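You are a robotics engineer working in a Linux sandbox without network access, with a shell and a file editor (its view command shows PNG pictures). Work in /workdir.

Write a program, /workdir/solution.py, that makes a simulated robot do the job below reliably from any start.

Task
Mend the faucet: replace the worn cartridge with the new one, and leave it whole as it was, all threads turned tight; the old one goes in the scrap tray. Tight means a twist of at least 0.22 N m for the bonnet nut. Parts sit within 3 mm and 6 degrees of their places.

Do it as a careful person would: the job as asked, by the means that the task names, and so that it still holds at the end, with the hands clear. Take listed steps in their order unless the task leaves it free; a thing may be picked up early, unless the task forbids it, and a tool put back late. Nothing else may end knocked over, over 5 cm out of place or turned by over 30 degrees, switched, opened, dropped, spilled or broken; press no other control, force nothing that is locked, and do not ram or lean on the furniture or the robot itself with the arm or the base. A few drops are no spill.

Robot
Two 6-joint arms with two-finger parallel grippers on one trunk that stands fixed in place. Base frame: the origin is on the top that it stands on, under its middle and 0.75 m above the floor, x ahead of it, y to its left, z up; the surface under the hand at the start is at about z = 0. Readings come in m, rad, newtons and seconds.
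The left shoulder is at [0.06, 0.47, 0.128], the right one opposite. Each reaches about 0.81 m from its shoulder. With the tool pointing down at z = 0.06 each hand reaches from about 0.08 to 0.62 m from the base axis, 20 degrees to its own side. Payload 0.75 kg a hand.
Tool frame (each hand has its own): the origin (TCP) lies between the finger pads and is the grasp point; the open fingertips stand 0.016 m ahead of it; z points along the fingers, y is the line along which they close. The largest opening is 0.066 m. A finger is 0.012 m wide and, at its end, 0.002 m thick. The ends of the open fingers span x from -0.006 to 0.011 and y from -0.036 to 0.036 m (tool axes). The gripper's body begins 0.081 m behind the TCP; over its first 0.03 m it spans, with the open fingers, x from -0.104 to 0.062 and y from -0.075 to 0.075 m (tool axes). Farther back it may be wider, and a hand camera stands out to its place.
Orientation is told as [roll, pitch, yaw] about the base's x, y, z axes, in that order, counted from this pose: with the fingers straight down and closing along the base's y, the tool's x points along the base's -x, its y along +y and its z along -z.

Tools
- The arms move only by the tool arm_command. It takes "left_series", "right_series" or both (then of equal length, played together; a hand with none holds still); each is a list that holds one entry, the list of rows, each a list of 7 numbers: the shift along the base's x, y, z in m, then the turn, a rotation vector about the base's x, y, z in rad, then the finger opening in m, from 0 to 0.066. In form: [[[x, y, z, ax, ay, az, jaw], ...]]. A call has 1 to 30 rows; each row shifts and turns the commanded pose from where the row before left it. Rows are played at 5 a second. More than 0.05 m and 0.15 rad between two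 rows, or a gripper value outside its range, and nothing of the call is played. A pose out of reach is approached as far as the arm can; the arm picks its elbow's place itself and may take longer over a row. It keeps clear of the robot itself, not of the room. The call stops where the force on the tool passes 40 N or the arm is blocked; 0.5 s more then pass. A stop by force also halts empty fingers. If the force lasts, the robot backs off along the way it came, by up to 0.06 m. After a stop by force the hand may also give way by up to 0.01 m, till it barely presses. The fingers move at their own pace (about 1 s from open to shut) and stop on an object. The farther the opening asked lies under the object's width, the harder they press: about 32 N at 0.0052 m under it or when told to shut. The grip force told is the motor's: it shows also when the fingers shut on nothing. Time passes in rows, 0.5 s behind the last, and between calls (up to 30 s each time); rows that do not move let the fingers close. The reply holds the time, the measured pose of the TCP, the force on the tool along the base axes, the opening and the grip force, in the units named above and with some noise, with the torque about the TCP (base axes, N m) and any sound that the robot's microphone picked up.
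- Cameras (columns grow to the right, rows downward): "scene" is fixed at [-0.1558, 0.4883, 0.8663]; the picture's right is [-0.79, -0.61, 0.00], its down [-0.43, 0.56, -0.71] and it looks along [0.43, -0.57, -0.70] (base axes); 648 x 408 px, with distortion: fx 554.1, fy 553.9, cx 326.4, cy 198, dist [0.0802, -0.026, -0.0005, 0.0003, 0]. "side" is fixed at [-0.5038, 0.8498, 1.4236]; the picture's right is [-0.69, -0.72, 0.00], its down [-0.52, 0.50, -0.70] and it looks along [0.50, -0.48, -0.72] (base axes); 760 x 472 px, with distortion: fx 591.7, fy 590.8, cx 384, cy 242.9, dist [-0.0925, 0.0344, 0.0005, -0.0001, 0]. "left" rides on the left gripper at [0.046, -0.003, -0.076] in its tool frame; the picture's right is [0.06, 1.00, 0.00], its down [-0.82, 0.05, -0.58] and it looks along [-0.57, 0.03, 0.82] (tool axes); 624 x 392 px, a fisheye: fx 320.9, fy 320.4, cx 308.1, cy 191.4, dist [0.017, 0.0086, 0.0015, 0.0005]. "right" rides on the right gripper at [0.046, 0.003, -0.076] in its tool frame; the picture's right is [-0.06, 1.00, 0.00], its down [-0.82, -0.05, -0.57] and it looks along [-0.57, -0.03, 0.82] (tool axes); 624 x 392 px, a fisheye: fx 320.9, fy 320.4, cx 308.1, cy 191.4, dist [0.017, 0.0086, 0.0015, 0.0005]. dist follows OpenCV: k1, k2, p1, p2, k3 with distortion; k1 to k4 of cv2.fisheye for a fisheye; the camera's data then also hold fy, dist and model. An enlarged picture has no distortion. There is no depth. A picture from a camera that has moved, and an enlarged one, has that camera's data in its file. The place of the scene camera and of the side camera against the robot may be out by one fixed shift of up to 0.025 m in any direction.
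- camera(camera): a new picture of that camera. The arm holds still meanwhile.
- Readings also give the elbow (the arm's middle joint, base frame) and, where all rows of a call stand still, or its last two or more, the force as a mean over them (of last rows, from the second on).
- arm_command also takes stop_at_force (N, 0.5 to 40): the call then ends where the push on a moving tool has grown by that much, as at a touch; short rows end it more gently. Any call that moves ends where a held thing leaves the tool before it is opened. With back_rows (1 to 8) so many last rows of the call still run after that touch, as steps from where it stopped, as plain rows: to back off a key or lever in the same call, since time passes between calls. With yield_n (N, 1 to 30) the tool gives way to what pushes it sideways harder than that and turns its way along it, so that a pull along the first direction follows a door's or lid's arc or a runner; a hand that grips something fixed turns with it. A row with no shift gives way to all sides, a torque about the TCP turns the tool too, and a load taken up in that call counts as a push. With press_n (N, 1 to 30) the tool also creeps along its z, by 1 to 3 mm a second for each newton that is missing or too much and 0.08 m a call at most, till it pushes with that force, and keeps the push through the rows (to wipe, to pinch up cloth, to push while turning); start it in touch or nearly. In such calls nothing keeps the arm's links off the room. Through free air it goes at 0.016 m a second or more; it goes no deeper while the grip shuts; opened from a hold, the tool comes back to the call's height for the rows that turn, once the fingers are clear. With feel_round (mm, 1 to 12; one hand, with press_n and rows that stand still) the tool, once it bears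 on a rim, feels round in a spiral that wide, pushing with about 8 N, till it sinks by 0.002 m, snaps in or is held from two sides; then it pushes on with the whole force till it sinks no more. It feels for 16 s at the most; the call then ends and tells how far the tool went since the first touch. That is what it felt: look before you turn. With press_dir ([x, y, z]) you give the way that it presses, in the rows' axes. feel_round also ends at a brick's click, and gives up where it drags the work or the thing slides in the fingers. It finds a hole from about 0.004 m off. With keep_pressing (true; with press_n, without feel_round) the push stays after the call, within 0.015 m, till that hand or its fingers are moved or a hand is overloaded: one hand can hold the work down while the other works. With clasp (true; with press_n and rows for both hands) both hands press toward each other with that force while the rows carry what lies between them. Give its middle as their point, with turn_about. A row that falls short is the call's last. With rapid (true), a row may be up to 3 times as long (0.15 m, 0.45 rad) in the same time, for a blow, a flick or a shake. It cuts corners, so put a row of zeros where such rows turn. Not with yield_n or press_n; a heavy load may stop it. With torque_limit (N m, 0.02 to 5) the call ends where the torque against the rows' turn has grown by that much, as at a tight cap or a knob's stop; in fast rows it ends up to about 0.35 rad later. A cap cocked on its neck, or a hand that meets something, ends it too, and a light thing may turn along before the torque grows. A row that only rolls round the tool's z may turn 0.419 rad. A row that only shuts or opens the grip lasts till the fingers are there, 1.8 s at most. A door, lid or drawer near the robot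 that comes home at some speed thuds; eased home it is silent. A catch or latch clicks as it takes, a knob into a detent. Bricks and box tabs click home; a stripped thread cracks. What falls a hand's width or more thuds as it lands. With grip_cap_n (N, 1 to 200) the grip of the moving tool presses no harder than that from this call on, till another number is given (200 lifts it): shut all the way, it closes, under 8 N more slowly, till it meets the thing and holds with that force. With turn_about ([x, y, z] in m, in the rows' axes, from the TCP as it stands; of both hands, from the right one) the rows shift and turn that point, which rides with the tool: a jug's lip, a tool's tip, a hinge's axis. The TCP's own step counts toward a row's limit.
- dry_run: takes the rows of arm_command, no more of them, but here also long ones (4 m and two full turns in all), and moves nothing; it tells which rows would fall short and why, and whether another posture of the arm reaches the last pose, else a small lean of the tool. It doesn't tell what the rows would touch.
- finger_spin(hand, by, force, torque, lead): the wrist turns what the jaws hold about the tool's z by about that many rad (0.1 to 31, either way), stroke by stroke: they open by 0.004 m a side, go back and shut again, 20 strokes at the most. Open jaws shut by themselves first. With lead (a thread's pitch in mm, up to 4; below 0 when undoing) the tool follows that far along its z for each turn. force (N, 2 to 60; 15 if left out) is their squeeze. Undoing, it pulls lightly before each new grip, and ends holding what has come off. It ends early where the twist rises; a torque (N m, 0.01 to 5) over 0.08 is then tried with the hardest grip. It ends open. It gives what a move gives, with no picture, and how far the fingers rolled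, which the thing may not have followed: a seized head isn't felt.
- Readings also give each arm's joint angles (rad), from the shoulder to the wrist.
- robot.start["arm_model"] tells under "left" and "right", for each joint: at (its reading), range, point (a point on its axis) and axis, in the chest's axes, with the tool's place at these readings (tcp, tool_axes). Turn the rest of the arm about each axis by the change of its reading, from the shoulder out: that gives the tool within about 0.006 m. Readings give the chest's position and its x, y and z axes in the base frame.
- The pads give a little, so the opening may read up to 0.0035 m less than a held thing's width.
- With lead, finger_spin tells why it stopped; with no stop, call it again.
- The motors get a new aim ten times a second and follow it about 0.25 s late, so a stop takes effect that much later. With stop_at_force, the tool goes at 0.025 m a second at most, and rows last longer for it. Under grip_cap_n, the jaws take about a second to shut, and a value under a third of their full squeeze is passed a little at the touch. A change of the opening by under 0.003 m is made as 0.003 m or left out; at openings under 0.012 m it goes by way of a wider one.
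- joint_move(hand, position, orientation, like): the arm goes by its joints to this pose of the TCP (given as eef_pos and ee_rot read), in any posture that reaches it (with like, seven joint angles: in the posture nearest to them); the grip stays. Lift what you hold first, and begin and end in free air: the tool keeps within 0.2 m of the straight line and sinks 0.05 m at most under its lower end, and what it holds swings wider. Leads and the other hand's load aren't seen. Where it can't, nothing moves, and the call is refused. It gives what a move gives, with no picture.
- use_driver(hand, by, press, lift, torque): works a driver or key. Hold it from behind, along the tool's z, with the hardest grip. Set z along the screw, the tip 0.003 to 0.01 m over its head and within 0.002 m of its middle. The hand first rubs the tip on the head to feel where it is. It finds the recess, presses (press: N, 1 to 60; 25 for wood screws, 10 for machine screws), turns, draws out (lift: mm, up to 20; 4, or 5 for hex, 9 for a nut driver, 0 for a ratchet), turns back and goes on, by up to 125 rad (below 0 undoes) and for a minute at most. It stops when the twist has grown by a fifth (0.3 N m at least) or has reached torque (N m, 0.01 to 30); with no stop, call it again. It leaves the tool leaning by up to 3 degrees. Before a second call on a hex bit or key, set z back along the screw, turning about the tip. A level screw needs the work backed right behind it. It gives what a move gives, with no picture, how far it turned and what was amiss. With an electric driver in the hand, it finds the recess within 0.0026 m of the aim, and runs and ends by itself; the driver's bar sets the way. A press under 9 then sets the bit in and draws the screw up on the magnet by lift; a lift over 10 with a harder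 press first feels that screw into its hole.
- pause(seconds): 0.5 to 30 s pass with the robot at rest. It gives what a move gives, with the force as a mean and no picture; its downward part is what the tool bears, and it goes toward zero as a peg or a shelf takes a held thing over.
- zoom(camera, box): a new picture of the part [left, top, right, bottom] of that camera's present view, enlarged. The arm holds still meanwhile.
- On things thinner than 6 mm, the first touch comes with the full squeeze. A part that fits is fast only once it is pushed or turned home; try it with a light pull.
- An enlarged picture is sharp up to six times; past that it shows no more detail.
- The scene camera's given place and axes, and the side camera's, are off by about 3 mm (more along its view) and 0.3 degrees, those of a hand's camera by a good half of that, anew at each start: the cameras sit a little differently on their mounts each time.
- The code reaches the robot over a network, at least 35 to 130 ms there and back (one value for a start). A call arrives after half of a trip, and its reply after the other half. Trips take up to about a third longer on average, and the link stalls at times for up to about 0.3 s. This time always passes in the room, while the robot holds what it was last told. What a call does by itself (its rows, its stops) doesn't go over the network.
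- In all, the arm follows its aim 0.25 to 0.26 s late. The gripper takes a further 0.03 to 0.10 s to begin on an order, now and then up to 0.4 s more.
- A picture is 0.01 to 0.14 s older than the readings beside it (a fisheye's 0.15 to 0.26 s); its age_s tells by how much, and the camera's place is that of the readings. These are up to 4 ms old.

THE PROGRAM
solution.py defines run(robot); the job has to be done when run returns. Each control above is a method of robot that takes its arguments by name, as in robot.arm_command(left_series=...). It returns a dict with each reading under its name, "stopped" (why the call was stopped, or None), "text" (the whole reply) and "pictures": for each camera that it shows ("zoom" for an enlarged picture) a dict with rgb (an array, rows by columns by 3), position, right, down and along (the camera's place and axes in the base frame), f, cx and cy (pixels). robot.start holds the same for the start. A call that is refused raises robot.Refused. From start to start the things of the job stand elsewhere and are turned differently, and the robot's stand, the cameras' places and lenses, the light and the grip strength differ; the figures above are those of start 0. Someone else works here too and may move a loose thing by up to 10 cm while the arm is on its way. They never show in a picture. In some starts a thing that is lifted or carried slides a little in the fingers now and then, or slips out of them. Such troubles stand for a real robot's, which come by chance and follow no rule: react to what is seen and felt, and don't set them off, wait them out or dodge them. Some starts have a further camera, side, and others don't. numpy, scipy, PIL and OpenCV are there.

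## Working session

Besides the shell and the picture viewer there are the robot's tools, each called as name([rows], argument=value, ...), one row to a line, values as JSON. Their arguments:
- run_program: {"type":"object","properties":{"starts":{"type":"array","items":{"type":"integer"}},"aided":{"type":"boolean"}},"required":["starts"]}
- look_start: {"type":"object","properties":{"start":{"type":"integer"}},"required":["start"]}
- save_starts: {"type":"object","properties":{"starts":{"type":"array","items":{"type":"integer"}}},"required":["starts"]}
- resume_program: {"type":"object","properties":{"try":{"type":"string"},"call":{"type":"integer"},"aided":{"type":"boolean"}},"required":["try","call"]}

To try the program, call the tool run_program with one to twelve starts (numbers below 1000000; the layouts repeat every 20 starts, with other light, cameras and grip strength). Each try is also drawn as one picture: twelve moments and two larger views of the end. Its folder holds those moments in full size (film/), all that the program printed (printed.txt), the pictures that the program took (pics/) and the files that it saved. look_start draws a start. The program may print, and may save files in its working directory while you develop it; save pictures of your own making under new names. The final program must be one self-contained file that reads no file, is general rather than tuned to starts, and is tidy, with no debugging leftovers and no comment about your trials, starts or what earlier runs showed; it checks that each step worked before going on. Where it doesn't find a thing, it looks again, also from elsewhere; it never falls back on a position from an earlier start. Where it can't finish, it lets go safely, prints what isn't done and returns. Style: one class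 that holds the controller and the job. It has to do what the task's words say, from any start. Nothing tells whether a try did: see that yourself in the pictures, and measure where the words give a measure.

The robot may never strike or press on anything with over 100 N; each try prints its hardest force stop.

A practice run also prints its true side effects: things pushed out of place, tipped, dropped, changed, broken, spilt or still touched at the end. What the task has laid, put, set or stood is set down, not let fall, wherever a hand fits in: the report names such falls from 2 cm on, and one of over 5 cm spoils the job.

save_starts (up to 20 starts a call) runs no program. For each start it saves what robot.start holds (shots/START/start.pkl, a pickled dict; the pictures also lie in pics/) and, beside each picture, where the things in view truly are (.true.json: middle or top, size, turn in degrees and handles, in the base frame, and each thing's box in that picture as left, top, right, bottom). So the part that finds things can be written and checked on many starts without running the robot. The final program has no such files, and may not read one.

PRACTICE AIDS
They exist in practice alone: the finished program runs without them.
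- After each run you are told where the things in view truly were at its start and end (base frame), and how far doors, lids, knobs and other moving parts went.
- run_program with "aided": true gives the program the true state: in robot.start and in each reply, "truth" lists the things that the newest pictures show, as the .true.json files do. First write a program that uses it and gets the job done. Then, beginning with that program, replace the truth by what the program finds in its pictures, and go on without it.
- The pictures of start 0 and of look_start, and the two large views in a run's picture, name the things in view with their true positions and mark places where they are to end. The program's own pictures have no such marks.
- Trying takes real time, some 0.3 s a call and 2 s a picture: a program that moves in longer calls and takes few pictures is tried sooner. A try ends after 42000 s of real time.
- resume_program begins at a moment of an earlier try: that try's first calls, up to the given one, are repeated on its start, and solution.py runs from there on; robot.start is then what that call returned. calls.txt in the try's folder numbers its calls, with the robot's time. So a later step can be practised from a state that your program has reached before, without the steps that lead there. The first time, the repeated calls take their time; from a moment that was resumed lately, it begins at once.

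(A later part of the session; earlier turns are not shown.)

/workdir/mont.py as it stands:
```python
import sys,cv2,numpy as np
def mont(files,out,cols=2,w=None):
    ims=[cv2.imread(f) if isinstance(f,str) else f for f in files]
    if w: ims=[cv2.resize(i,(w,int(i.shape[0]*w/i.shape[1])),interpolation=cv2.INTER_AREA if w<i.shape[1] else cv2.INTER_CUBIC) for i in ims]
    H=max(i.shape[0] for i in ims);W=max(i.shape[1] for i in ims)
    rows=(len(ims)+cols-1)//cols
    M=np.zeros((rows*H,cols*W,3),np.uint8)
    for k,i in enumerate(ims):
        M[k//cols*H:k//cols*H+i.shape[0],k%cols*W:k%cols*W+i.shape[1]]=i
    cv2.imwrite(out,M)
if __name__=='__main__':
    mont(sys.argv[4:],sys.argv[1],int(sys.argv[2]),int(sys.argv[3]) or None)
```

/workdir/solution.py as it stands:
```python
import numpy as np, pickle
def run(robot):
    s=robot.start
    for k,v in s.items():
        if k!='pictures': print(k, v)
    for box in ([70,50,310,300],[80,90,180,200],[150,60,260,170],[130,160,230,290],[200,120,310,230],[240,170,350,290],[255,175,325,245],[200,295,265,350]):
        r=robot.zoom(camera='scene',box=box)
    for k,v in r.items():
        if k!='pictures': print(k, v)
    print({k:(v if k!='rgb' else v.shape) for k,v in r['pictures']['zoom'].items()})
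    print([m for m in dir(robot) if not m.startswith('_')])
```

View /workdir/m1.png

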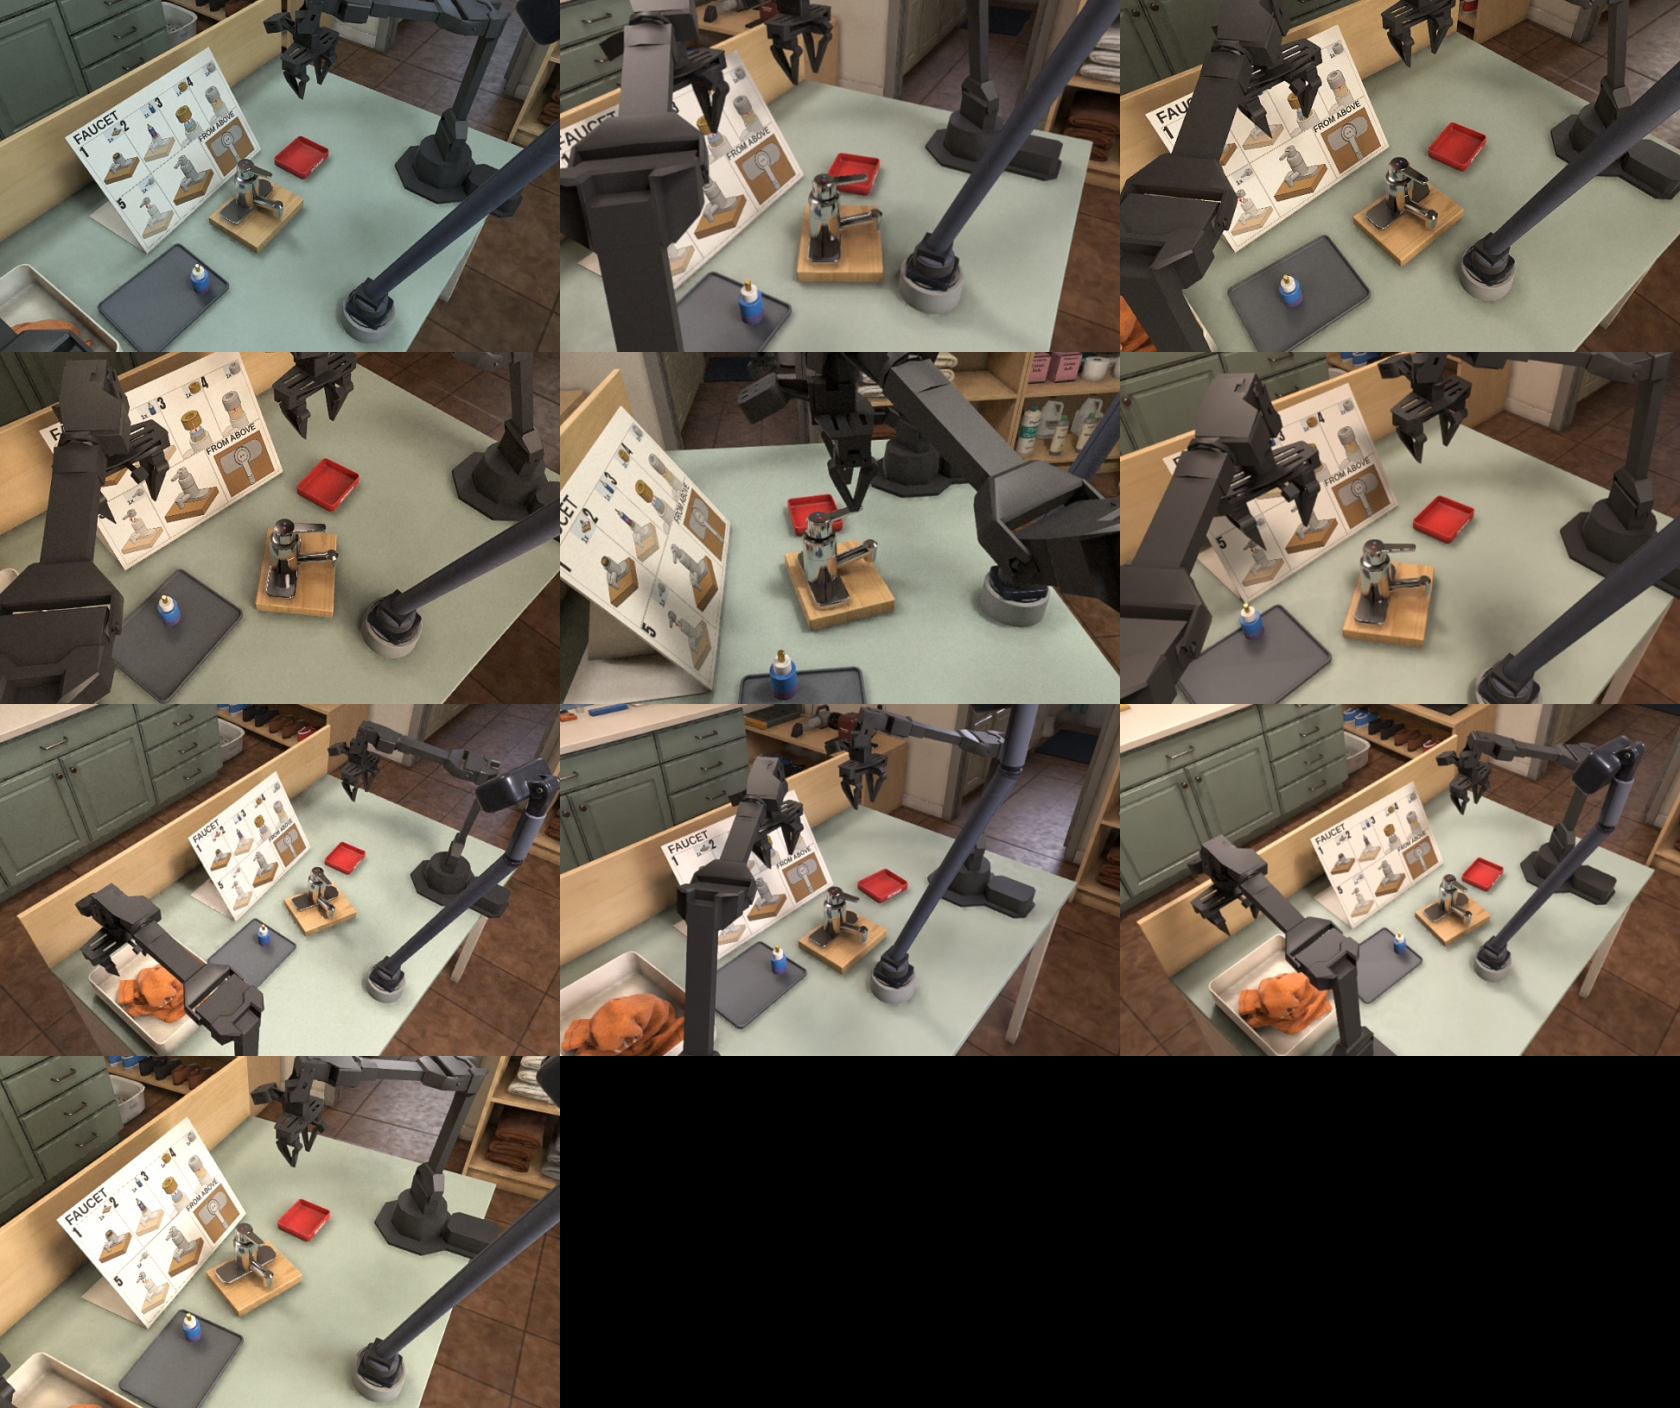

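View /workdir/m2.png

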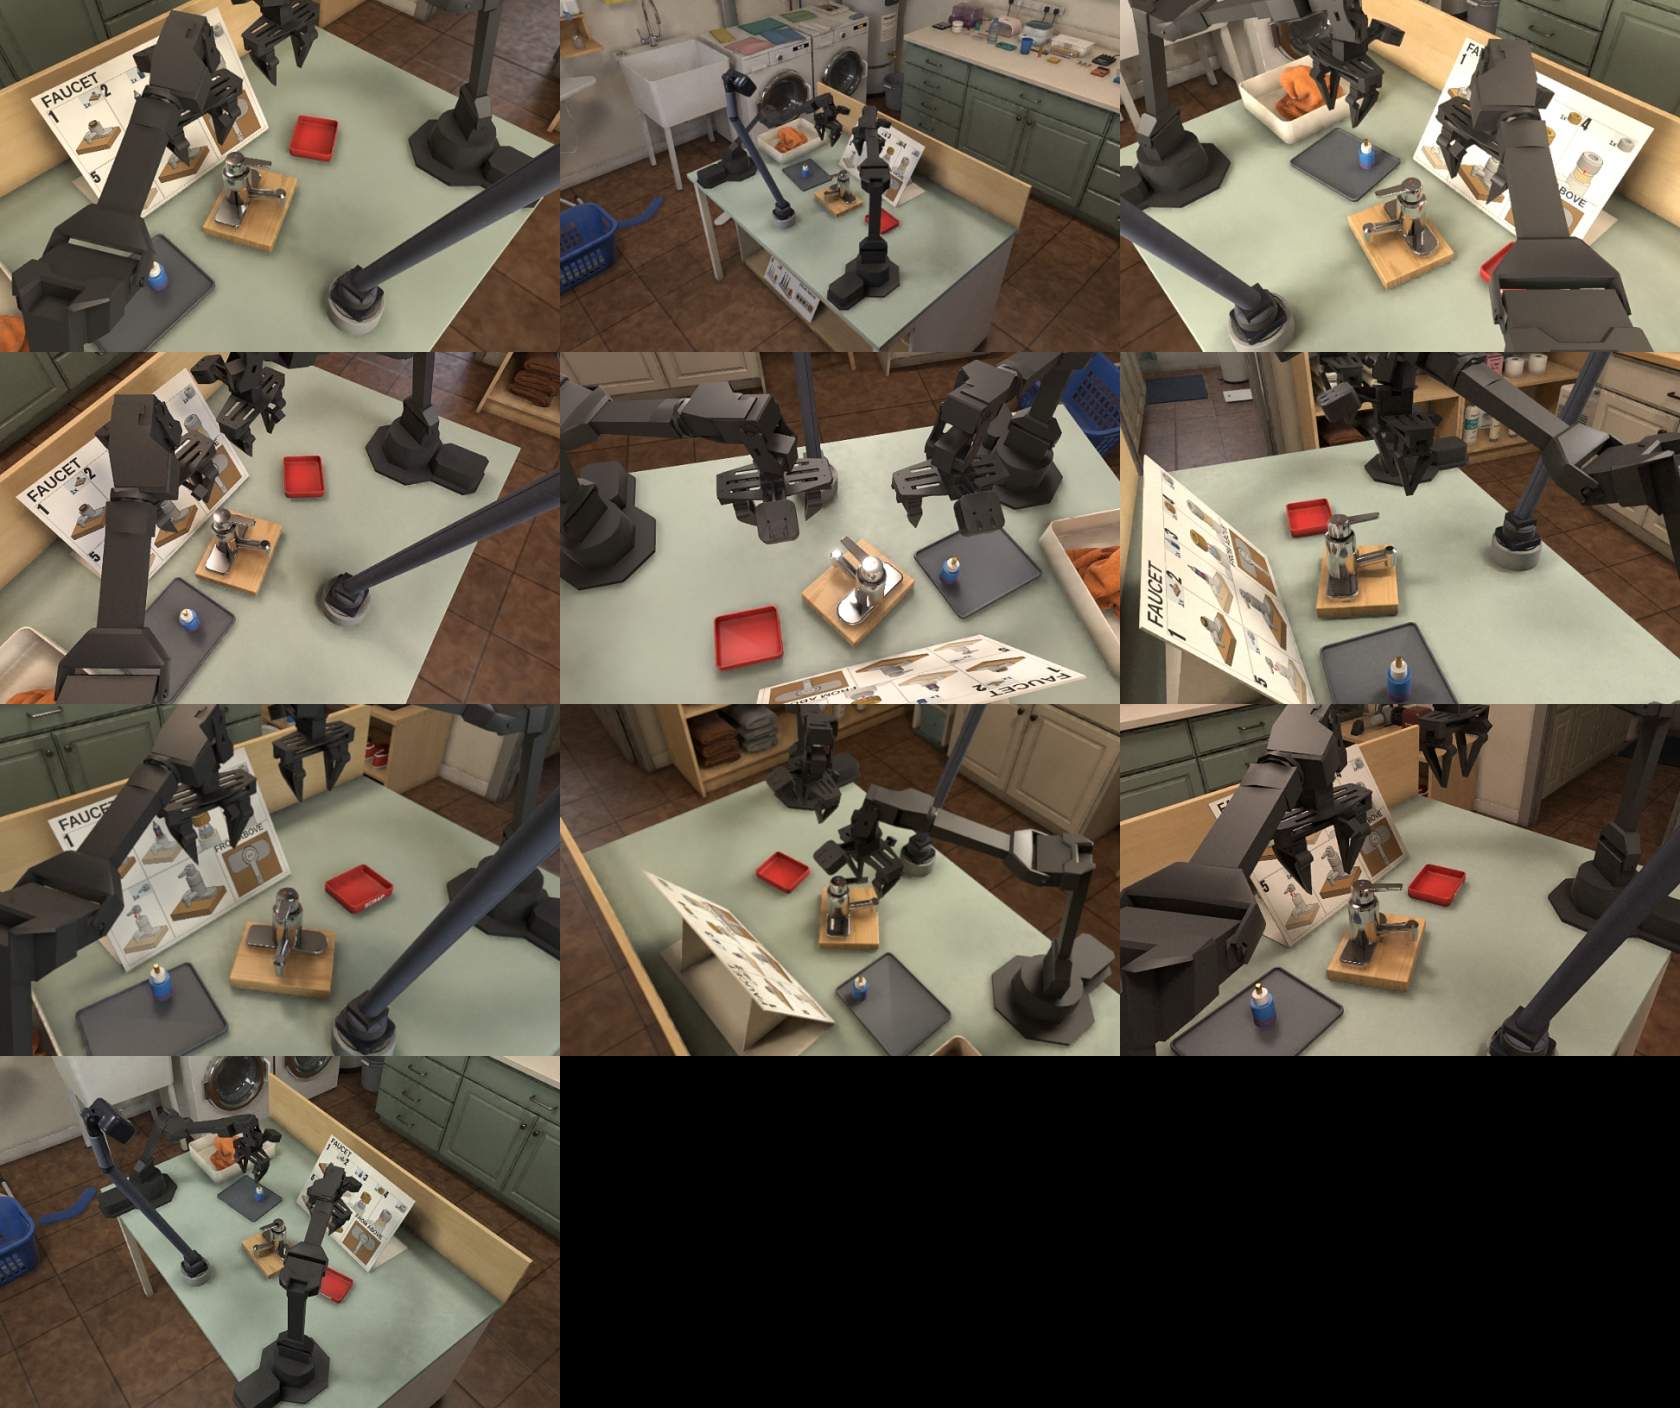

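```bash
cd /workdir; python3 - <<'E'
import pickle,json,glob,pprint,numpy as np
s=pickle.load(open('shots/0/start.pkl','rb'))
print(list(s))
pprint.pprint(s['arm_model'],width=200)
for i in range(20):
    s=pickle.load(open(f'shots/{i}/start.pkl','rb'))
    for h in ('left','right'):
        p=s['pictures'][h]
        from scipy.spatial.transform import Rotation as Ro
        R=Ro.from_euler('xyz',s[h+'_ee_rot']).as_matrix()@np.diag([-1,1,-1])
        print(i,h,p['rgb'].shape,p['f'],p['cx'],p['cy'],p['dist'],np.round(R.T@(p['position']-s[h+'_eef_pos']),4),np.round(R.T@p['along'],3),np.round(R.T@p['right'],3),s['chest position'])
E
python3 mont.py m1.png 3 0 $(for i in 1 4 10 11 13 16; do echo shots/$i/pics/000_left.png; done)
```

```text
['stopped', 'text', 'time', 'left_eef_pos', 'left_ee_rot', 'left_ft_force', 'left_wrist_torque', 'left_opening', 'left_grip_force', 'left_joint angles', 'left_elbow', 'right_eef_pos', 'right_ee_rot', 'right_ft_force', 'right_wrist_torque', 'right_opening', 'right_grip_force', 'right_joint angles', 'right_elbow', 'chest position', 'chest axes', 'pictures', 'arm_model']
{'left': {'at': [-0.00192, -0.05707, 0.00017, 1.48859, 0.00157, 1.72473, -0.00297],
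          'axis': [[0.0, 0.0, -1.0], [-0.002, 1.0, 0.0], [0.0, 0.0, 0.0], [-0.002, 1.0, 0.0], [-0.9903, -0.002, -0.1388], [-0.0017, 1.0, -0.0016], [0.0147, 0.0016, 0.9999]],
          'point': [[0.06, 0.47, -0.048], [0.06, 0.47, 0.0], [0.06, 0.47, 0.0], [0.1024, 0.4701, 0.3029], [0.3004, 0.4705, 0.3307], [0.3995, 0.4707, 0.3446], [0.3979, 0.4705, 0.2398]],
          'range': [[-3.05433, 3.05433], [-1.81514, 1.22173], [0.0, 0.0], [0.03491, 3.10669], [-3.05433, 3.05433], [-1.8326, 2.19911], [-3.05433, 3.05433]],
          'slides': [False, False, False, False, False, False, False],
          'tcp': [0.3966, 0.4703, 0.1449],
          'tool_axes': [[-0.9999, 0.0004, 0.0139], [0.0004, 1.0, -0.0016], [-0.0139, -0.0016, -0.9999]]},
 'right': {'at': [0.66567, -0.04136, 0.0, 1.45019, 0.00209, 1.74638, 0.65851],
           'axis': [[0.0, 0.0, 1.0], [-0.6176, 0.7865, 0.0], [0.0, 0.0, 0.0], [-0.6176, 0.7865, 0.0], [0.7762, 0.6095, 0.1614], [-0.6178, 0.7863, 0.002], [-0.0118, -0.0067, -0.9999]],
           'point': [[0.06, -0.47, -0.048], [0.06, -0.47, 0.0], [0.06, -0.47, 0.0], [0.097, -0.4409, 0.3022], [0.2523, -0.319, 0.3345], [0.3299, -0.2581, 0.3507], [0.3287, -0.2588, 0.2459]],
           'range': [[-3.05433, 3.05433], [-1.81514, 1.22173], [0.0, 0.0], [0.03491, 3.10669], [-3.05433, 3.05433], [-1.8326, 2.19911], [-3.05433, 3.05433]],
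           'slides': [False, False, False, False, False, False, False],
           'tcp': [0.3276, -0.2594, 0.1509],
           'tool_axes': [[-0.9999, -0.0067, 0.011], [-0.0067, 1.0, -0.0066], [-0.011, -0.0067, -0.9999]]}}
0 left (392, 624, 3) 320.9 308.1 191.4 [0.017  0.0086 0.0015 0.0005] [ 0.0462 -0.0024 -0.0755] [-0.575  0.035  0.818] [ 0.059  0.998 -0.001] [-0.0001, 0.0, 0.128]
0 right (392, 624, 3) 320.9 308.1 191.4 [0.017  0.0086 0.0015 0.0005] [ 0.0461  0.0033 -0.0761] [-0.575 -0.034  0.818] [-0.06   0.998 -0.001] [-0.0001, 0.0, 0.128]
1 left (392, 624, 3) 320.9 308.1 191.4 [0.017  0.0086 0.0015 0.0005] [ 0.0464 -0.0034 -0.0756] [-0.575  0.035  0.818] [ 0.06   0.998 -0.   ] [-0.0001, -0.0, 0.1281]
1 right (392, 624, 3) 320.9 308.1 191.4 [0.017  0.0086 0.0015 0.0005] [ 0.0471  0.0021 -0.0758] [-0.575 -0.034  0.818] [-0.059  0.998 -0.   ] [-0.0001, -0.0, 0.1281]
2 left (392, 624, 3) 320.9 308.1 191.4 [0.017  0.0086 0.0015 0.0005] [ 0.0475 -0.0031 -0.0752] [-0.574  0.033  0.818] [0.061 0.998 0.002] [-0.0002, -0.0002, 0.128]
2 right (392, 624, 3) 320.9 308.1 191.4 [0.017  0.0086 0.0015 0.0005] [ 0.0477  0.0034 -0.0757] [-0.575 -0.036  0.817] [-0.059  0.998  0.002] [-0.0002, -0.0002, 0.128]
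3 left (392, 624, 3) 320.9 308.1 191.4 [0.017  0.0086 0.0015 0.0005] [ 0.0471 -0.0031 -0.0754] [-0.574  0.034  0.818] [0.061 0.998 0.001] [0.0001, -0.0001, 0.1282]
3 right (392, 624, 3) 320.9 308.1 191.4 [0.017  0.0086 0.0015 0.0005] [ 0.0474  0.0029 -0.0757] [-0.575 -0.034  0.818] [-0.059  0.998 -0.   ] [0.0001, -0.0001, 0.1282]
4 left (392, 624, 3) 320.9 308.1 191.4 [0.017  0.0086 0.0015 0.0005] [ 0.0473 -0.0032 -0.0753] [-0.573  0.035  0.819] [ 0.06   0.998 -0.001] [-0.0, -0.0001, 0.1279]
4 right (392, 624, 3) 320.9 308.1 191.4 [0.017  0.0086 0.0015 0.0005] [ 0.0471  0.0031 -0.0758] [-0.573 -0.034  0.819] [-0.061  0.998 -0.001] [-0.0, -0.0001, 0.1279]
5 left (392, 624, 3) 320.9 308.1 191.4 [0.017  0.0086 0.0015 0.0005] [ 0.0469 -0.0019 -0.0755] [-0.575  0.034  0.818] [0.06  0.998 0.001] [-0.0001, 0.0001, 0.1279]
5 right (392, 624, 3) 320.9 308.1 191.4 [0.017  0.0086 0.0015 0.0005] [ 0.0466  0.0035 -0.0756] [-0.575 -0.034  0.817] [-0.06   0.998 -0.001] [-0.0001, 0.0001, 0.1279]
6 left (392, 624, 3) 320.9 308.1 191.4 [0.017  0.0086 0.0015 0.0005] [ 0.0456 -0.0022 -0.0754] [-0.574  0.034  0.818] [ 0.059  0.998 -0.   ] [-0.0001, -0.0001, 0.128]
6 right (392, 624, 3) 320.9 308.1 191.4 [0.017  0.0086 0.0015 0.0005] [ 0.0453  0.0028 -0.0758] [-0.574 -0.036  0.818] [-0.061  0.998  0.001] [-0.0001, -0.0001, 0.128]
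7 left (392, 624, 3) 320.9 308.1 191.4 [0.017  0.0086 0.0015 0.0005] [ 0.0464 -0.0021 -0.0755] [-0.575  0.036  0.818] [ 0.062  0.998 -0.001] [-0.0001, 0.0, 0.1279]
7 right (392, 624, 3) 320.9 308.1 191.4 [0.017  0.0086 0.0015 0.0005] [ 0.0457  0.0031 -0.0757] [-0.575 -0.032  0.818] [-0.058  0.998 -0.002] [-0.0001, 0.0, 0.1279]
8 left (392, 624, 3) 320.9 308.1 191.4 [0.017  0.0086 0.0015 0.0005] [ 0.0461 -0.0033 -0.0753] [-0.574  0.035  0.818] [ 0.058  0.998 -0.002] [0.0, -0.0001, 0.1281]
8 right (392, 624, 3) 320.9 308.1 191.4 [0.017  0.0086 0.0015 0.0005] [ 0.0467  0.0021 -0.0761] [-0.574 -0.034  0.818] [-0.061  0.998 -0.002] [0.0, -0.0001, 0.1281]
9 left (392, 624, 3) 320.9 308.1 191.4 [0.017  0.0086 0.0015 0.0005] [ 0.0463 -0.002  -0.0755] [-0.572  0.034  0.82 ] [0.06  0.998 0.001] [-0.0001, -0.0, 0.1281]
9 right (392, 624, 3) 320.9 308.1 191.4 [0.017  0.0086 0.0015 0.0005] [ 0.046   0.0036 -0.0755] [-0.573 -0.035  0.819] [-0.06   0.998  0.001] [-0.0001, -0.0, 0.1281]
10 left (392, 624, 3) 320.9 308.1 191.4 [0.017  0.0086 0.0015 0.0005] [ 0.0458 -0.0027 -0.0755] [-0.573  0.033  0.819] [0.059 0.998 0.001] [-0.0002, -0.0001, 0.1282]
10 right (392, 624, 3) 320.9 308.1 191.4 [0.017  0.0086 0.0015 0.0005] [ 0.0457  0.0024 -0.0758] [-0.574 -0.035  0.818] [-0.06   0.998  0.001] [-0.0002, -0.0001, 0.1282]
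11 left (392, 624, 3) 320.9 308.1 191.4 [0.017  0.0086 0.0015 0.0005] [ 0.0471 -0.003  -0.0754] [-0.574  0.034  0.818] [ 0.059  0.998 -0.   ] [-0.0001, -0.0, 0.128]
11 right (392, 624, 3) 320.9 308.1 191.4 [0.017  0.0086 0.0015 0.0005] [ 0.0468  0.0028 -0.0757] [-0.573 -0.034  0.819] [-0.061  0.998 -0.002] [-0.0001, -0.0, 0.128]
12 left (392, 624, 3) 320.9 308.1 191.4 [0.017  0.0086 0.0015 0.0005] [ 0.0461 -0.0021 -0.0753] [-0.573  0.035  0.819] [ 0.058  0.998 -0.001] [-0.0, -0.0001, 0.128]
12 right (392, 624, 3) 320.9 308.1 191.4 [0.017  0.0086 0.0015 0.0005] [ 0.0454  0.0028 -0.0757] [-0.573 -0.034  0.819] [-0.06   0.998 -0.001] [-0.0, -0.0001, 0.128]
13 left (392, 624, 3) 320.9 308.1 191.4 [0.017  0.0086 0.0015 0.0005] [ 0.0474 -0.0031 -0.0755] [-0.574  0.033  0.818] [ 0.057  0.998 -0.   ] [0.0001, 0.0001, 0.128]
13 right (392, 624, 3) 320.9 308.1 191.4 [0.017  0.0086 0.0015 0.0005] [ 0.0469  0.0032 -0.0758] [-0.573 -0.035  0.819] [-0.06   0.998  0.   ] [0.0001, 0.0001, 0.128]
14 left (392, 624, 3) 320.9 308.1 191.4 [0.017  0.0086 0.0015 0.0005] [ 0.0456 -0.0027 -0.0755] [-0.574  0.033  0.818] [0.061 0.998 0.002] [0.0002, 0.0, 0.1281]
14 right (392, 624, 3) 320.9 308.1 191.4 [0.017  0.0086 0.0015 0.0005] [ 0.0462  0.0021 -0.076 ] [-0.576 -0.034  0.817] [-0.058  0.998  0.001] [0.0002, 0.0, 0.1281]
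15 left (392, 624, 3) 320.9 308.1 191.4 [0.017  0.0086 0.0015 0.0005] [ 0.047  -0.0031 -0.0755] [-0.574  0.034  0.818] [0.061 0.998 0.001] [0.0, 0.0001, 0.128]
15 right (392, 624, 3) 320.9 308.1 191.4 [0.017  0.0086 0.0015 0.0005] [ 0.0472  0.0032 -0.0755] [-0.576 -0.034  0.817] [-0.059  0.998 -0.   ] [0.0, 0.0001, 0.128]
16 left (392, 624, 3) 320.9 308.1 191.4 [0.017  0.0086 0.0015 0.0005] [ 0.0473 -0.0026 -0.0753] [-0.575  0.035  0.818] [ 0.06   0.998 -0.   ] [-0.0, 0.0001, 0.128]
16 right (392, 624, 3) 320.9 308.1 191.4 [0.017  0.0086 0.0015 0.0005] [ 0.0467  0.0035 -0.0758] [-0.574 -0.033  0.818] [-0.059  0.998 -0.001] [-0.0, 0.0001, 0.128]
17 left (392, 624, 3) 320.9 308.1 191.4 [0.017  0.0086 0.0015 0.0005] [ 0.0459 -0.003  -0.0754] [-0.574  0.035  0.818] [0.061 0.998 0.   ] [-0.0001, 0.0001, 0.128]
17 right (392, 624, 3) 320.9 308.1 191.4 [0.017  0.0086 0.0015 0.0005] [ 0.046   0.0023 -0.0759] [-0.573 -0.034  0.819] [-0.057  0.998  0.001] [-0.0001, 0.0001, 0.128]
18 left (392, 624, 3) 320.9 308.1 191.4 [0.017  0.0086 0.0015 0.0005] [ 0.0469 -0.0039 -0.0753] [-0.574  0.034  0.818] [0.06  0.998 0.001] [0.0, -0.0001, 0.1279]
18 right (392, 624, 3) 320.9 308.1 191.4 [0.017  0.0086 0.0015 0.0005] [ 0.0474  0.0023 -0.0756] [-0.572 -0.033  0.819] [-0.058  0.998 -0.   ] [0.0, -0.0001, 0.1279]
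19 left (392, 624, 3) 320.9 308.1 191.4 [0.017  0.0086 0.0015 0.0005] [ 0.0468 -0.0021 -0.0754] [-0.574  0.035  0.818] [ 0.059  0.998 -0.001] [-0.0001, -0.0001, 0.128]
19 right (392, 624, 3) 320.9 308.1 191.4 [0.017  0.0086 0.0015 0.0005] [ 0.0462  0.0034 -0.0759] [-0.574 -0.035  0.818] [-0.061  0.998 -0.   ] [-0.0001, -0.0001, 0.128]
```

View /workdir/m1.png

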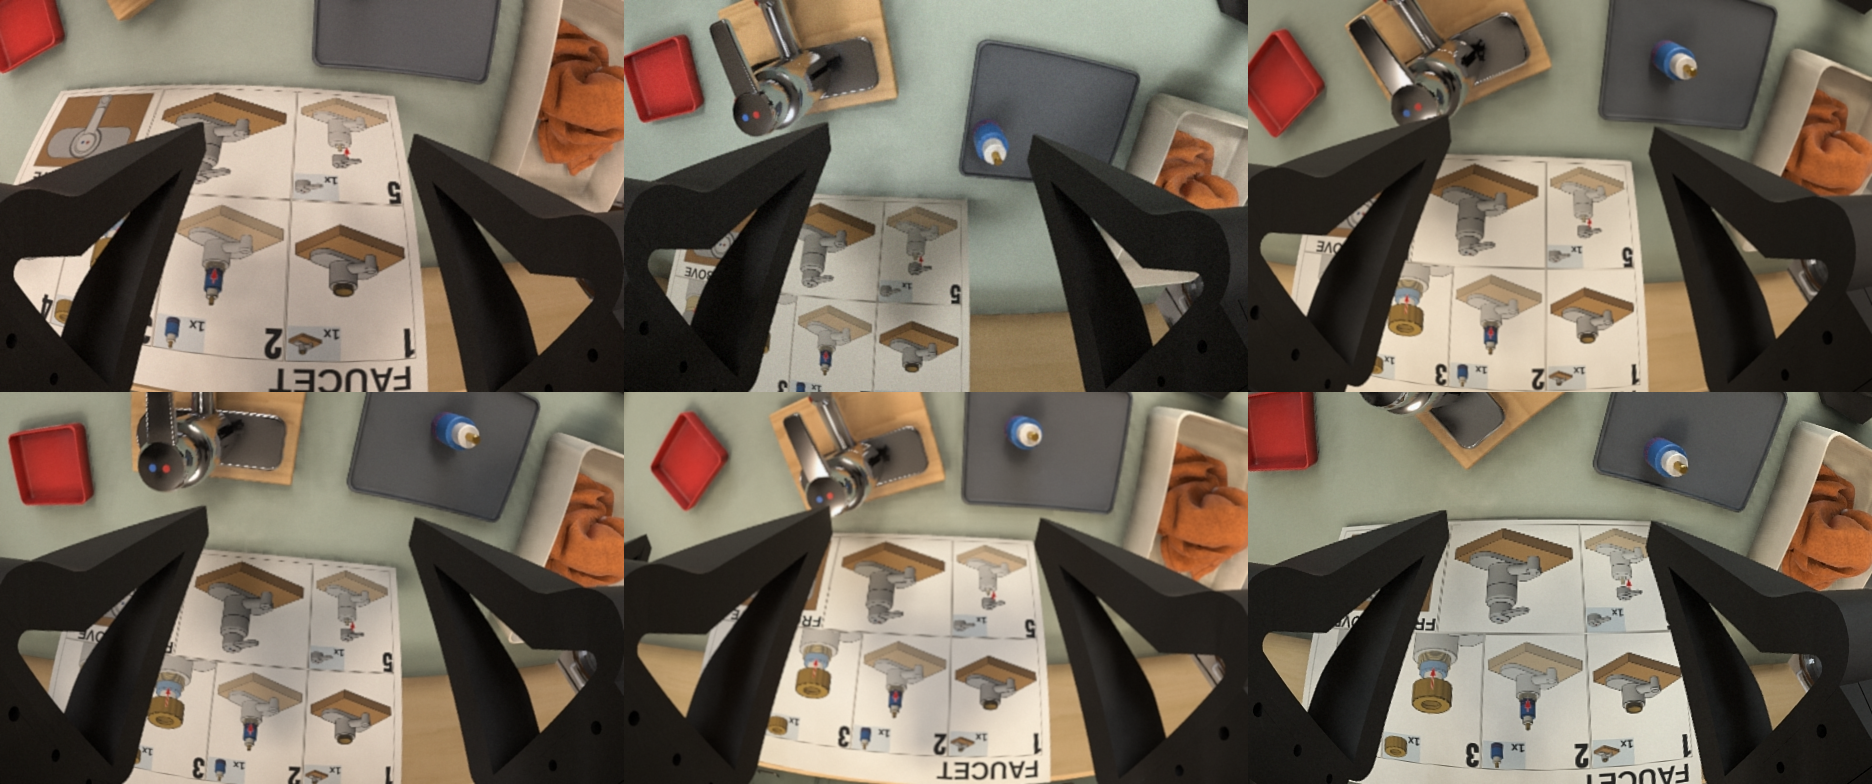

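```bash
cd /workdir; mkdir -p dev; cat > dev/lib0.py <<'E'
import numpy as np, pickle
from scipy.spatial.transform import Rotation as Ro
np.set_printoptions(precision=4,suppress=True,linewidth=200)
DOWN=np.diag([-1.,1,-1])
def rot(v): return Ro.from_rotvec(v).as_matrix()
def rv(R): return Ro.from_matrix(R).as_rotvec()
def down(yaw,lean=0): return rot([0,0,yaw])@rot([0,-lean,0])@DOWN
class B:
    def __init__(s,robot):
        s.r=robot; s.last=robot.start; s.log=[('start',{},robot.start)]
        s.cmd={h:s.pose(h) for h in('left','right')}
        s.jaw={h:robot.start[h+'_opening'] for h in('left','right')}
    def pose(s,h):
        return np.array(s.last[h+'_eef_pos']),Ro.from_euler('xyz',s.last[h+'_ee_rot']).as_matrix()@DOWN
    def call(s,name,**k):
        r=getattr(s.r,name)(**k)
        if 'left_eef_pos' in r: s.last=r
        s.log.append((name,k,r)); return r
    def show(s,h,tag=''):
        p,R=s.pose(h); c,C=s.cmd[h]; l=s.last
        print(f"{len(s.log)-1:3d} {tag} t={l['time']} p={p*1000} e={(p-c)*1000} rerr={np.degrees(rv(R@C.T)).round(2)} F={l[h+'_ft_force']} T={l[h+'_wrist_torque']} o={l[h+'_opening']} g={l[h+'_grip_force']} st={l['stopped']}")
    def go(s,h,p=None,R=None,jaw=None,step=0.03,astep=0.14,still=0,tag='',n=None,**k):
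        c,C=s.cmd[h]
        p=c if p is None else np.array(p,float); R=C if R is None else R
        if jaw is not None: s.jaw[h]=jaw
        w=rv(R@C.T); d=p-c
        n=n or max(1,int(np.ceil(max(np.linalg.norm(d)/step,np.linalg.norm(w)/astep))))
        rows=[[*(d/n),*(w/n),s.jaw[h]]]*n+[[0]*6+[s.jaw[h]]]*still
        rows=[[float(x) for x in r] for r in rows]
        for i in range(0,len(rows),30):
            r=s.call('arm_command',**{h+'_series':[rows[i:i+30]]},**k)
        s.cmd[h]=(p,R); s.show(h,tag); return r
    def by(s,h,d,**k): return s.go(h,s.cmd[h][0]+np.array(d),**k)
    def pic(s,c): return s.call('camera',camera=c)
    def truth(s,name,src=None):
        for n,k,r in reversed(s.log):
            for t in r.get('truth',[]):
                if t['name']==name and 'centre' in t: return t
    def save(s): pickle.dump(s.log,open('log.pkl','wb'))
E
cat > dev/e1.py <<'E'
def run(robot):
    b=B(robot); h='right'
    f=np.array(b.truth('trim dome')['centre'])
    try:
        r=b.go(h,[f[0],f[1],0.24],down(0),still=2,tag='above'); print(r['text']); print(r.keys(), r['pictures'].keys())
        b.pic(h)
        b.by(h,[0,0,0],still=2,tag='zero')
        b.by(h,[0,0,0],still=2,tag='zero')
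        for i in range(6): b.by(h,[0.002,0,0],tag='x+')
        for i in range(6): b.by(h,[-0.002,0,0],tag='x-')
        for i in range(6): b.by(h,[0,0,-0.003],tag='z-')
        for i in range(6): b.by(h,[0,0,0.003],tag='z+')
        b.go(h,[f[0]-0.03,f[1],0.21],down(0),still=2); b.pic(h)
        b.go(h,[f[0],f[1],0.21],down(0.9),still=2); b.pic(h)
        b.go(h,[f[0],f[1],0.21],down(1.8),still=2); b.pic(h)
        b.go(h,[f[0]-0.06,f[1]-0.09,0.16],down(0.9),still=2); b.pic(h)
        b.go(h,[f[0]-0.06,f[1]-0.09,0.15],down(0.9,0.7),still=2); b.pic(h)
        b.call('zoom',camera=h,box=[160,60,460,300])
    finally: b.save()
E
cat dev/lib0.py dev/e1.py > solution.py
```

```text
(no output)
```

run_program(starts=[0], aided=true)

```text
start 0: the program ran to its end; ended at 35 s after 39 calls; force stops 0; side effects: none; picture: runs/003_start0/film.png
truly, at the start (base frame, m): spare faucet middle [0.339, -0.077, 0.05], turned -90.0 degrees; new cartridge middle [0.307, 0.145, 0.042], turned 156.0 degrees; trim dome middle [0.368, -0.077, 0.105], turned -90.0 degrees; mixer lever middle [0.342, -0.077, 0.144], turned -90.0 degrees; scrap tray top [0.368, -0.296, 0.004], turned -90.0 degrees; orange t-shirt middle [0.436, 0.453, 0.036], its own corners (two of the hem, then the upper outer ends) [[0.44, 0.374, 0.005], [0.432, 0.446, 0.005], [0.534, 0.502, 0.005], [0.359, 0.398, 0.005]], the middle of its top edge [0.459, 0.537, 0.009], 21% lying open; washing tub middle [0.445, 0.45, 0.035], turned -90.0 degrees; scrap tray middle [0.368, -0.296, 0.013], turned -90.0 degrees; faucet leaflet middle [0.566, -0.048, 0.133], turned -87.0 degrees; parts tray middle [0.351, 0.206, 0.005], turned -94.0 degrees
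truly, at the end (base frame, m): spare faucet middle [0.339, -0.077, 0.05], turned -90.0 degrees; new cartridge middle [0.307, 0.145, 0.042], turned 156.0 degrees; trim dome middle [0.368, -0.077, 0.105], turned -90.0 degrees; mixer lever middle [0.342, -0.077, 0.144], turned -90.0 degrees; worn cartridge middle [0.368, -0.077, 0.104], turned -90.0 degrees; scrap tray top [0.368, -0.296, 0.004], turned -90.0 degrees; scrap tray middle [0.368, -0.296, 0.013], turned -90.0 degrees; orange t-shirt middle [0.436, 0.453, 0.036], its own corners (two of the hem, then the upper outer ends) [[0.44, 0.374, 0.005], [0.432, 0.446, 0.005], [0.534, 0.502, 0.005], [0.359, 0.398, 0.005]], the middle of its top edge [0.459, 0.537, 0.009], 21% lying open; washing tub middle [0.445, 0.45, 0.035], turned -90.0 degrees; faucet leaflet middle [0.566, -0.048, 0.133], turned -87.0 degrees; parts tray middle [0.351, 0.206, 0.005], turned -94.0 degrees
] o=0.066 g=0.1 st=None
 17 z- t=15.3 p=[369.8 -76.2 223.5] e=[  1.8   0.8 -13.5] rerr=[-1.2   0.69 -0.11] F=[12.5, 15.8, 7.8] T=[-0.13, 0.2, 0.04] o=0.066 g=0.0 st=None
 18 z- t=16.1 p=[370.3 -75.6 219.8] e=[  2.3   1.4 -14.2] rerr=[-1.2   0.69 -0.11] F=[12.4, 14.4, 6.4] T=[-0.17, 0.18, 0.02] o=0.066 g=0.0 st=None
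 19 z- t=16.8 p=[370.7 -74.9 216.5] e=[  2.7   2.1 -14.5] rerr=[-1.2   0.69 -0.11] F=[12.8, 14.7, 6.5] T=[-0.09, 0.17, 0.01] o=0.066 g=0.0 st=None
 20 z- t=17.6 p=[369.8 -76.  214. ] e=[  1.8   1.  -14. ] rerr=[-1.2   0.69 -0.11] F=[11.4, 15.0, 6.5] T=[-0.15, 0.17, 0.01] o=0.066 g=0.0 st=None
 21 z- t=18.5 p=[369.5 -76.  211.9] e=[  1.5   1.  -13.1] rerr=[-1.09  0.69 -0.11] F=[12.5, 13.7, 5.4] T=[-0.14, 0.15, 0.0] o=0.066 g=0.1 st=None
 22 z- t=19.3 p=[369.7 -75.9 209.7] e=[  1.7   1.1 -12.3] rerr=[-1.09  0.69 -0.11] F=[12.0, 15.4, 5.8] T=[-0.2, 0.18, 0.01] o=0.066 g=0.1 st=None
 23 z+ t=20.1 p=[369.3 -76.4 211. ] e=[  1.3   0.6 -14. ] rerr=[-1.32  0.8  -0.11] F=[-0.2, 0.2, -4.7] T=[0.21, -0.09, 0.05] o=0.066 g=0.1 st=None
 24 z+ t=20.8 p=[369.  -76.8 217.4] e=[  1.    0.2 -10.6] rerr=[-0.97  0.63 -0.11] F=[-2.3, -3.8, -5.0] T=[0.2, -0.09, 0.0] o=0.066 g=0.0 st=None
 25 z+ t=21.6 p=[368.8 -77.  220.7] e=[  0.8   0.  -10.3] rerr=[-0.92  0.52 -0.11] F=[-3.8, -4.9, -5.4] T=[0.2, -0.11, 0.03] o=0.066 g=0.1 st=None
 26 z+ t=22.4 p=[368.2 -77.5 225.1] e=[ 0.2 -0.5 -8.9] rerr=[-0.8   0.4  -0.11] F=[-5.0, -6.3, -5.4] T=[0.21, -0.11, 0.03] o=0.066 g=0.1 st=None
 27 z+ t=23.2 p=[368.  -77.6 232. ] e=[ 0.  -0.6 -5. ] rerr=[-0.4   0.11 -0.11] F=[-6.9, -9.6, -6.2] T=[0.16, -0.13, 0.04] o=0.066 g=0.0 st=None
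 28 z+ t=23.9 p=[367.8 -78.  237.5] e=[-0.2 -1.  -2.5] rerr=[-0.17 -0.06 -0.11] F=[-10.2, -12.0, -7.5] T=[0.23, -0.14, 0.02] o=0.066 g=0.1 st=None
 29  t=25.3 p=[337.7 -75.4 197.9] e=[ -0.3   1.6 -12.1] rerr=[-1.2   0.57  0.06] F=[9.6, 13.7, 3.0] T=[-0.18, 0.18, 0.03] o=0.066 g=0.1 st=None
 31  t=27.8 p=[366.6 -77.8 206.7] e=[-1.4 -0.8 -3.3] rerr=[ 0.27  0.52 -0.29] F=[-9.7, -10.9, -5.7] T=[0.15, -0.18, -0.03] o=0.066 g=0.0 st=None
 33  t=30.2 p=[366.2 -77.5 207.5] e=[-1.8 -0.5 -2.5] rerr=[-0.09  1.39  0.06] F=[-8.7, -11.0, -6.0] T=[0.05, -0.13, -0.02] o=0.066 g=0.1 st=None
 35  t=32.7 p=[ 307.8 -167.1  156.1] e=[-0.2 -0.1 -3.9] rerr=[-0.29  1.11  0.34] F=[6.3, 7.5, 1.3] T=[-0.15, 0.14, 0.03] o=0.066 g=0.0 st=None
 37  t=34.8 p=[ 306.2 -168.1  146.9] e=[-1.8 -1.1 -3.1] rerr=[-0.1   0.98  0.3 ] F=[5.5, 5.5, 0.8] T=[-0.22, 0.08, 0.07] o=0.066 g=0.2 st=None
```

```bash
cd /workdir; cut -c1-220 runs/003_start0/printed.txt | head -48; ls runs/003_start0 runs/003_start0/pics;  python3 mont.py m1.png 3 0 $(ls runs/003_start0/pics/*.png | grep -v 000_)
```

```text
  1 above t=2.4 p=[367.  -76.3 237.9] e=[-1.   0.7 -2.1] rerr=[-0.17 -0.    0.11] F=[-9.8, -12.4, -8.0] T=[0.2, -0.1, 0.02] o=0.066 g=0.1 st=None
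time: 2.4
left_eef_pos: [0.3964, 0.4705, 0.273]
left_ee_rot: [-0.002, 0.014, 0.0]
left_ft_force: [-3.3, 0.5, -1.7]
left_mean force: [-2.39, -0.17, -2.12]
left_wrist_torque: [0.06, -0.17, 0.04]
left_opening: 0.066
left_grip_force: 0.1
left_joint angles: [-0.002, -0.058, 0.0, 1.489, 0.002, 1.726, -0.003]
left_elbow: [0.1022, 0.4699, 0.431]
right_eef_pos: [0.367, -0.0763, 0.2379]
right_ee_rot: [-0.003, 0.0, 0.002]
right_ft_force: [-9.8, -12.4, -8.0]
right_mean force: [-8.44, -10.82, -6.49]
right_wrist_torque: [0.2, -0.1, 0.02]
right_opening: 0.066
right_grip_force: 0.1
right_joint angles: [0.909, 0.578, 0.0, 0.684, -0.002, 1.881, 0.908]
right_elbow: [0.1909, -0.3011, 0.3469]
right joints allow a turn about the tool's z of: [2.094, -3.84]
chest position: [-0.0001, 0.0, 0.128]
chest axes: [[1.0, 0.0, 0.0], [0.0, 1.0, 0.0], [0.0, 0.0, 1.0]]
dict_keys(['stopped', 'text', 'time', 'left_eef_pos', 'left_ee_rot', 'left_ft_force', 'left_mean force', 'left_wrist_torque', 'left_opening', 'left_grip_force', 'left_joint angles', 'left_elbow', 'right_eef_pos', 'right_
  3 zero t=3.6 p=[367.1 -76.3 238. ] e=[-0.9  0.7 -2. ] rerr=[-0.11 -0.    0.11] F=[-9.3, -11.7, -7.6] T=[0.2, -0.1, 0.03] o=0.066 g=0.0 st=None
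  4 zero t=4.8 p=[367.1 -76.2 238. ] e=[-0.9  0.8 -2. ] rerr=[-0.11 -0.    0.11] F=[-8.9, -10.5, -5.9] T=[0.22, -0.05, 0.03] o=0.066 g=0.0 st=None
  5 x+ t=5.6 p=[367.7 -75.5 237.7] e=[-2.3  1.5 -2.3] rerr=[-0.17 -0.    0.11] F=[-9.9, -11.7, -7.7] T=[0.25, -0.05, 0.03] o=0.066 g=0.0 st=None
  6 x+ t=6.4 p=[369.9 -75.3 237.2] e=[-2.1  1.7 -2.8] rerr=[-0.17  0.   -0.11] F=[-9.9, -12.4, -7.1] T=[0.23, -0.12, 0.0] o=0.066 g=0.1 st=None
  7 x+ t=7.2 p=[371.6 -75.6 237.8] e=[-2.4  1.4 -2.2] rerr=[-0.17  0.   -0.11] F=[-9.6, -12.8, -6.9] T=[0.22, -0.08, 0.01] o=0.066 g=0.0 st=None
  8 x+ t=8.0 p=[374.5 -76.2 237.5] e=[-1.5  0.8 -2.5] rerr=[-0.11 -0.11 -0.11] F=[-9.8, -12.5, -7.8] T=[0.19, -0.05, -0.03] o=0.066 g=0.1 st=None
  9 x+ t=8.7 p=[375.1 -75.5 238.1] e=[-2.9  1.5 -1.9] rerr=[-0.17  0.    0.  ] F=[-10.7, -11.6, -7.7] T=[0.18, -0.11, 0.02] o=0.066 g=0.0 st=None
 10 x+ t=9.5 p=[377.4 -75.  237.5] e=[-2.6  2.  -2.5] rerr=[-0.17  0.    0.  ] F=[-10.5, -13.3, -7.7] T=[0.22, -0.09, -0.04] o=0.066 g=0.0 st=None
 11 x- t=10.3 p=[377.4 -75.  235.3] e=[-0.6  2.  -4.7] rerr=[-0.4   0.11  0.  ] F=[4.6, 6.0, 4.5] T=[-0.09, 0.12, 0.0] o=0.066 g=0.1 st=None
 12 x- t=11.1 p=[377.  -75.6 229.8] e=[  1.    1.4 -10.2] rerr=[-0.92  0.57  0.  ] F=[10.9, 12.3, 6.3] T=[-0.15, 0.16, -0.01] o=0.066 g=0.0 st=None
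 13 x- t=11.8 p=[376.7 -75.3 226.2] e=[  2.7   1.7 -13.8] rerr=[-1.09  0.69 -0.11] F=[12.5, 15.5, 6.3] T=[-0.15, 0.24, 0.03] o=0.066 g=0.0 st=None
 14 x- t=12.7 p=[374.2 -75.  225.9] e=[  2.2   2.  -14.1] rerr=[-1.2   0.69 -0.11] F=[13.2, 15.3, 6.4] T=[-0.14, 0.18, 0.04] o=0.066 g=0.0 st=None
 15 x- t=13.7 p=[371.9 -74.4 226.5] e=[  1.9   2.6 -13.5] rerr=[-1.09  0.69 -0.11] F=[12.8, 16.4, 7.8] T=[-0.12, 0.19, 0.01] o=0.066 g=0.0 st=None
 16 x- t=14.5 p=[370.8 -75.  225.6] e=[  2.8   2.  -14.4] rerr=[-1.2   0.8  -0.11] F=[12.7, 16.7, 7.5] T=[-0.14, 0.17, 0.02] o=0.066 g=0.1 st=None
 17 z- t=15.3 p=[369.8 -76.2 223.5] e=[  1.8   0.8 -13.5] rerr=[-1.2   0.69 -0.11] F=[12.5, 15.8, 7.8] T=[-0.13, 0.2, 0.04] o=0.066 g=0.0 st=None
 18 z- t=16.1 p=[370.3 -75.6 219.8] e=[  2.3   1.4 -14.2] rerr=[-1.2   0.69 -0.11] F=[12.4, 14.4, 6.4] T=[-0.17, 0.18, 0.02] o=0.066 g=0.0 st=None
 19 z- t=16.8 p=[370.7 -74.9 216.5] e=[  2.7   2.1 -14.5] rerr=[-1.2   0.69 -0.11] F=[12.8, 14.7, 6.5] T=[-0.09, 0.17, 0.01] o=0.066 g=0.0 st=None
 20 z- t=17.6 p=[369.8 -76.  214. ] e=[  1.8   1.  -14. ] rerr=[-1.2   0.69 -0.11] F=[11.4, 15.0, 6.5] T=[-0.15, 0.17, 0.01] o=0.066 g=0.0 st=None
 21 z- t=18.5 p=[369.5 -76.  211.9] e=[  1.5   1.  -13.1] rerr=[-1.09  0.69 -0.11] F=[12.5, 13.7, 5.4] T=[-0.14, 0.15, 0.0] o=0.066 g=0.1 st=None
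 22 z- t=19.3 p=[369.7 -75.9 209.7] e=[  1.7   1.1 -12.3] rerr=[-1.09  0.69 -0.11] F=[12.0, 15.4, 5.8] T=[-0.2, 0.18, 0.01] o=0.066 g=0.1 st=None
 23 z+ t=20.1 p=[369.3 -76.4 211. ] e=[  1.3   0.6 -14. ] rerr=[-1.32  0.8  -0.11] F=[-0.2, 0.2, -4.7] T=[0.21, -0.09, 0.05] o=0.066 g=0.1 st=None
 24 z+ t=20.8 p=[369.  -76.8 217.4] e=[  1.    0.2 -10.6] rerr=[-0.97  0.63 -0.11] F=[-2.3, -3.8, -5.0] T=[0.2, -0.09, 0.0] o=0.066 g=0.0 st=None
 25 z+ t=21.6 p=[368.8 -77.  220.7] e=[  0.8   0.  -10.3] rerr=[-0.92  0.52 -0.11] F=[-3.8, -4.9, -5.4] T=[0.2, -0.11, 0.03] o=0.066 g=0.1 st=None
 26 z+ t=22.4 p=[368.2 -77.5 225.1] e=[ 0.2 -0.5 -8.9] rerr=[-0.8   0.4  -0.11] F=[-5.0, -6.3, -5.4] T=[0.21, -0.11, 0.03] o=0.066 g=0.1 st=None
runs/003_start0:
calls.txt
film
film.png
log.pkl
pics
printed.txt
solution.py

runs/003_start0/pics:
000_left.json
000_left.png
000_right.json
000_right.png
000_scene.json
000_scene.png
000_side.json
000_side.png
002_right.json
002_right.png
034_right.json
034_right.png
037_right.json
037_right.png
039_right.json
039_right.png
041_right.json
041_right.png
044_right.json
044_right.png
045_zoom.json
045_zoom.png
```

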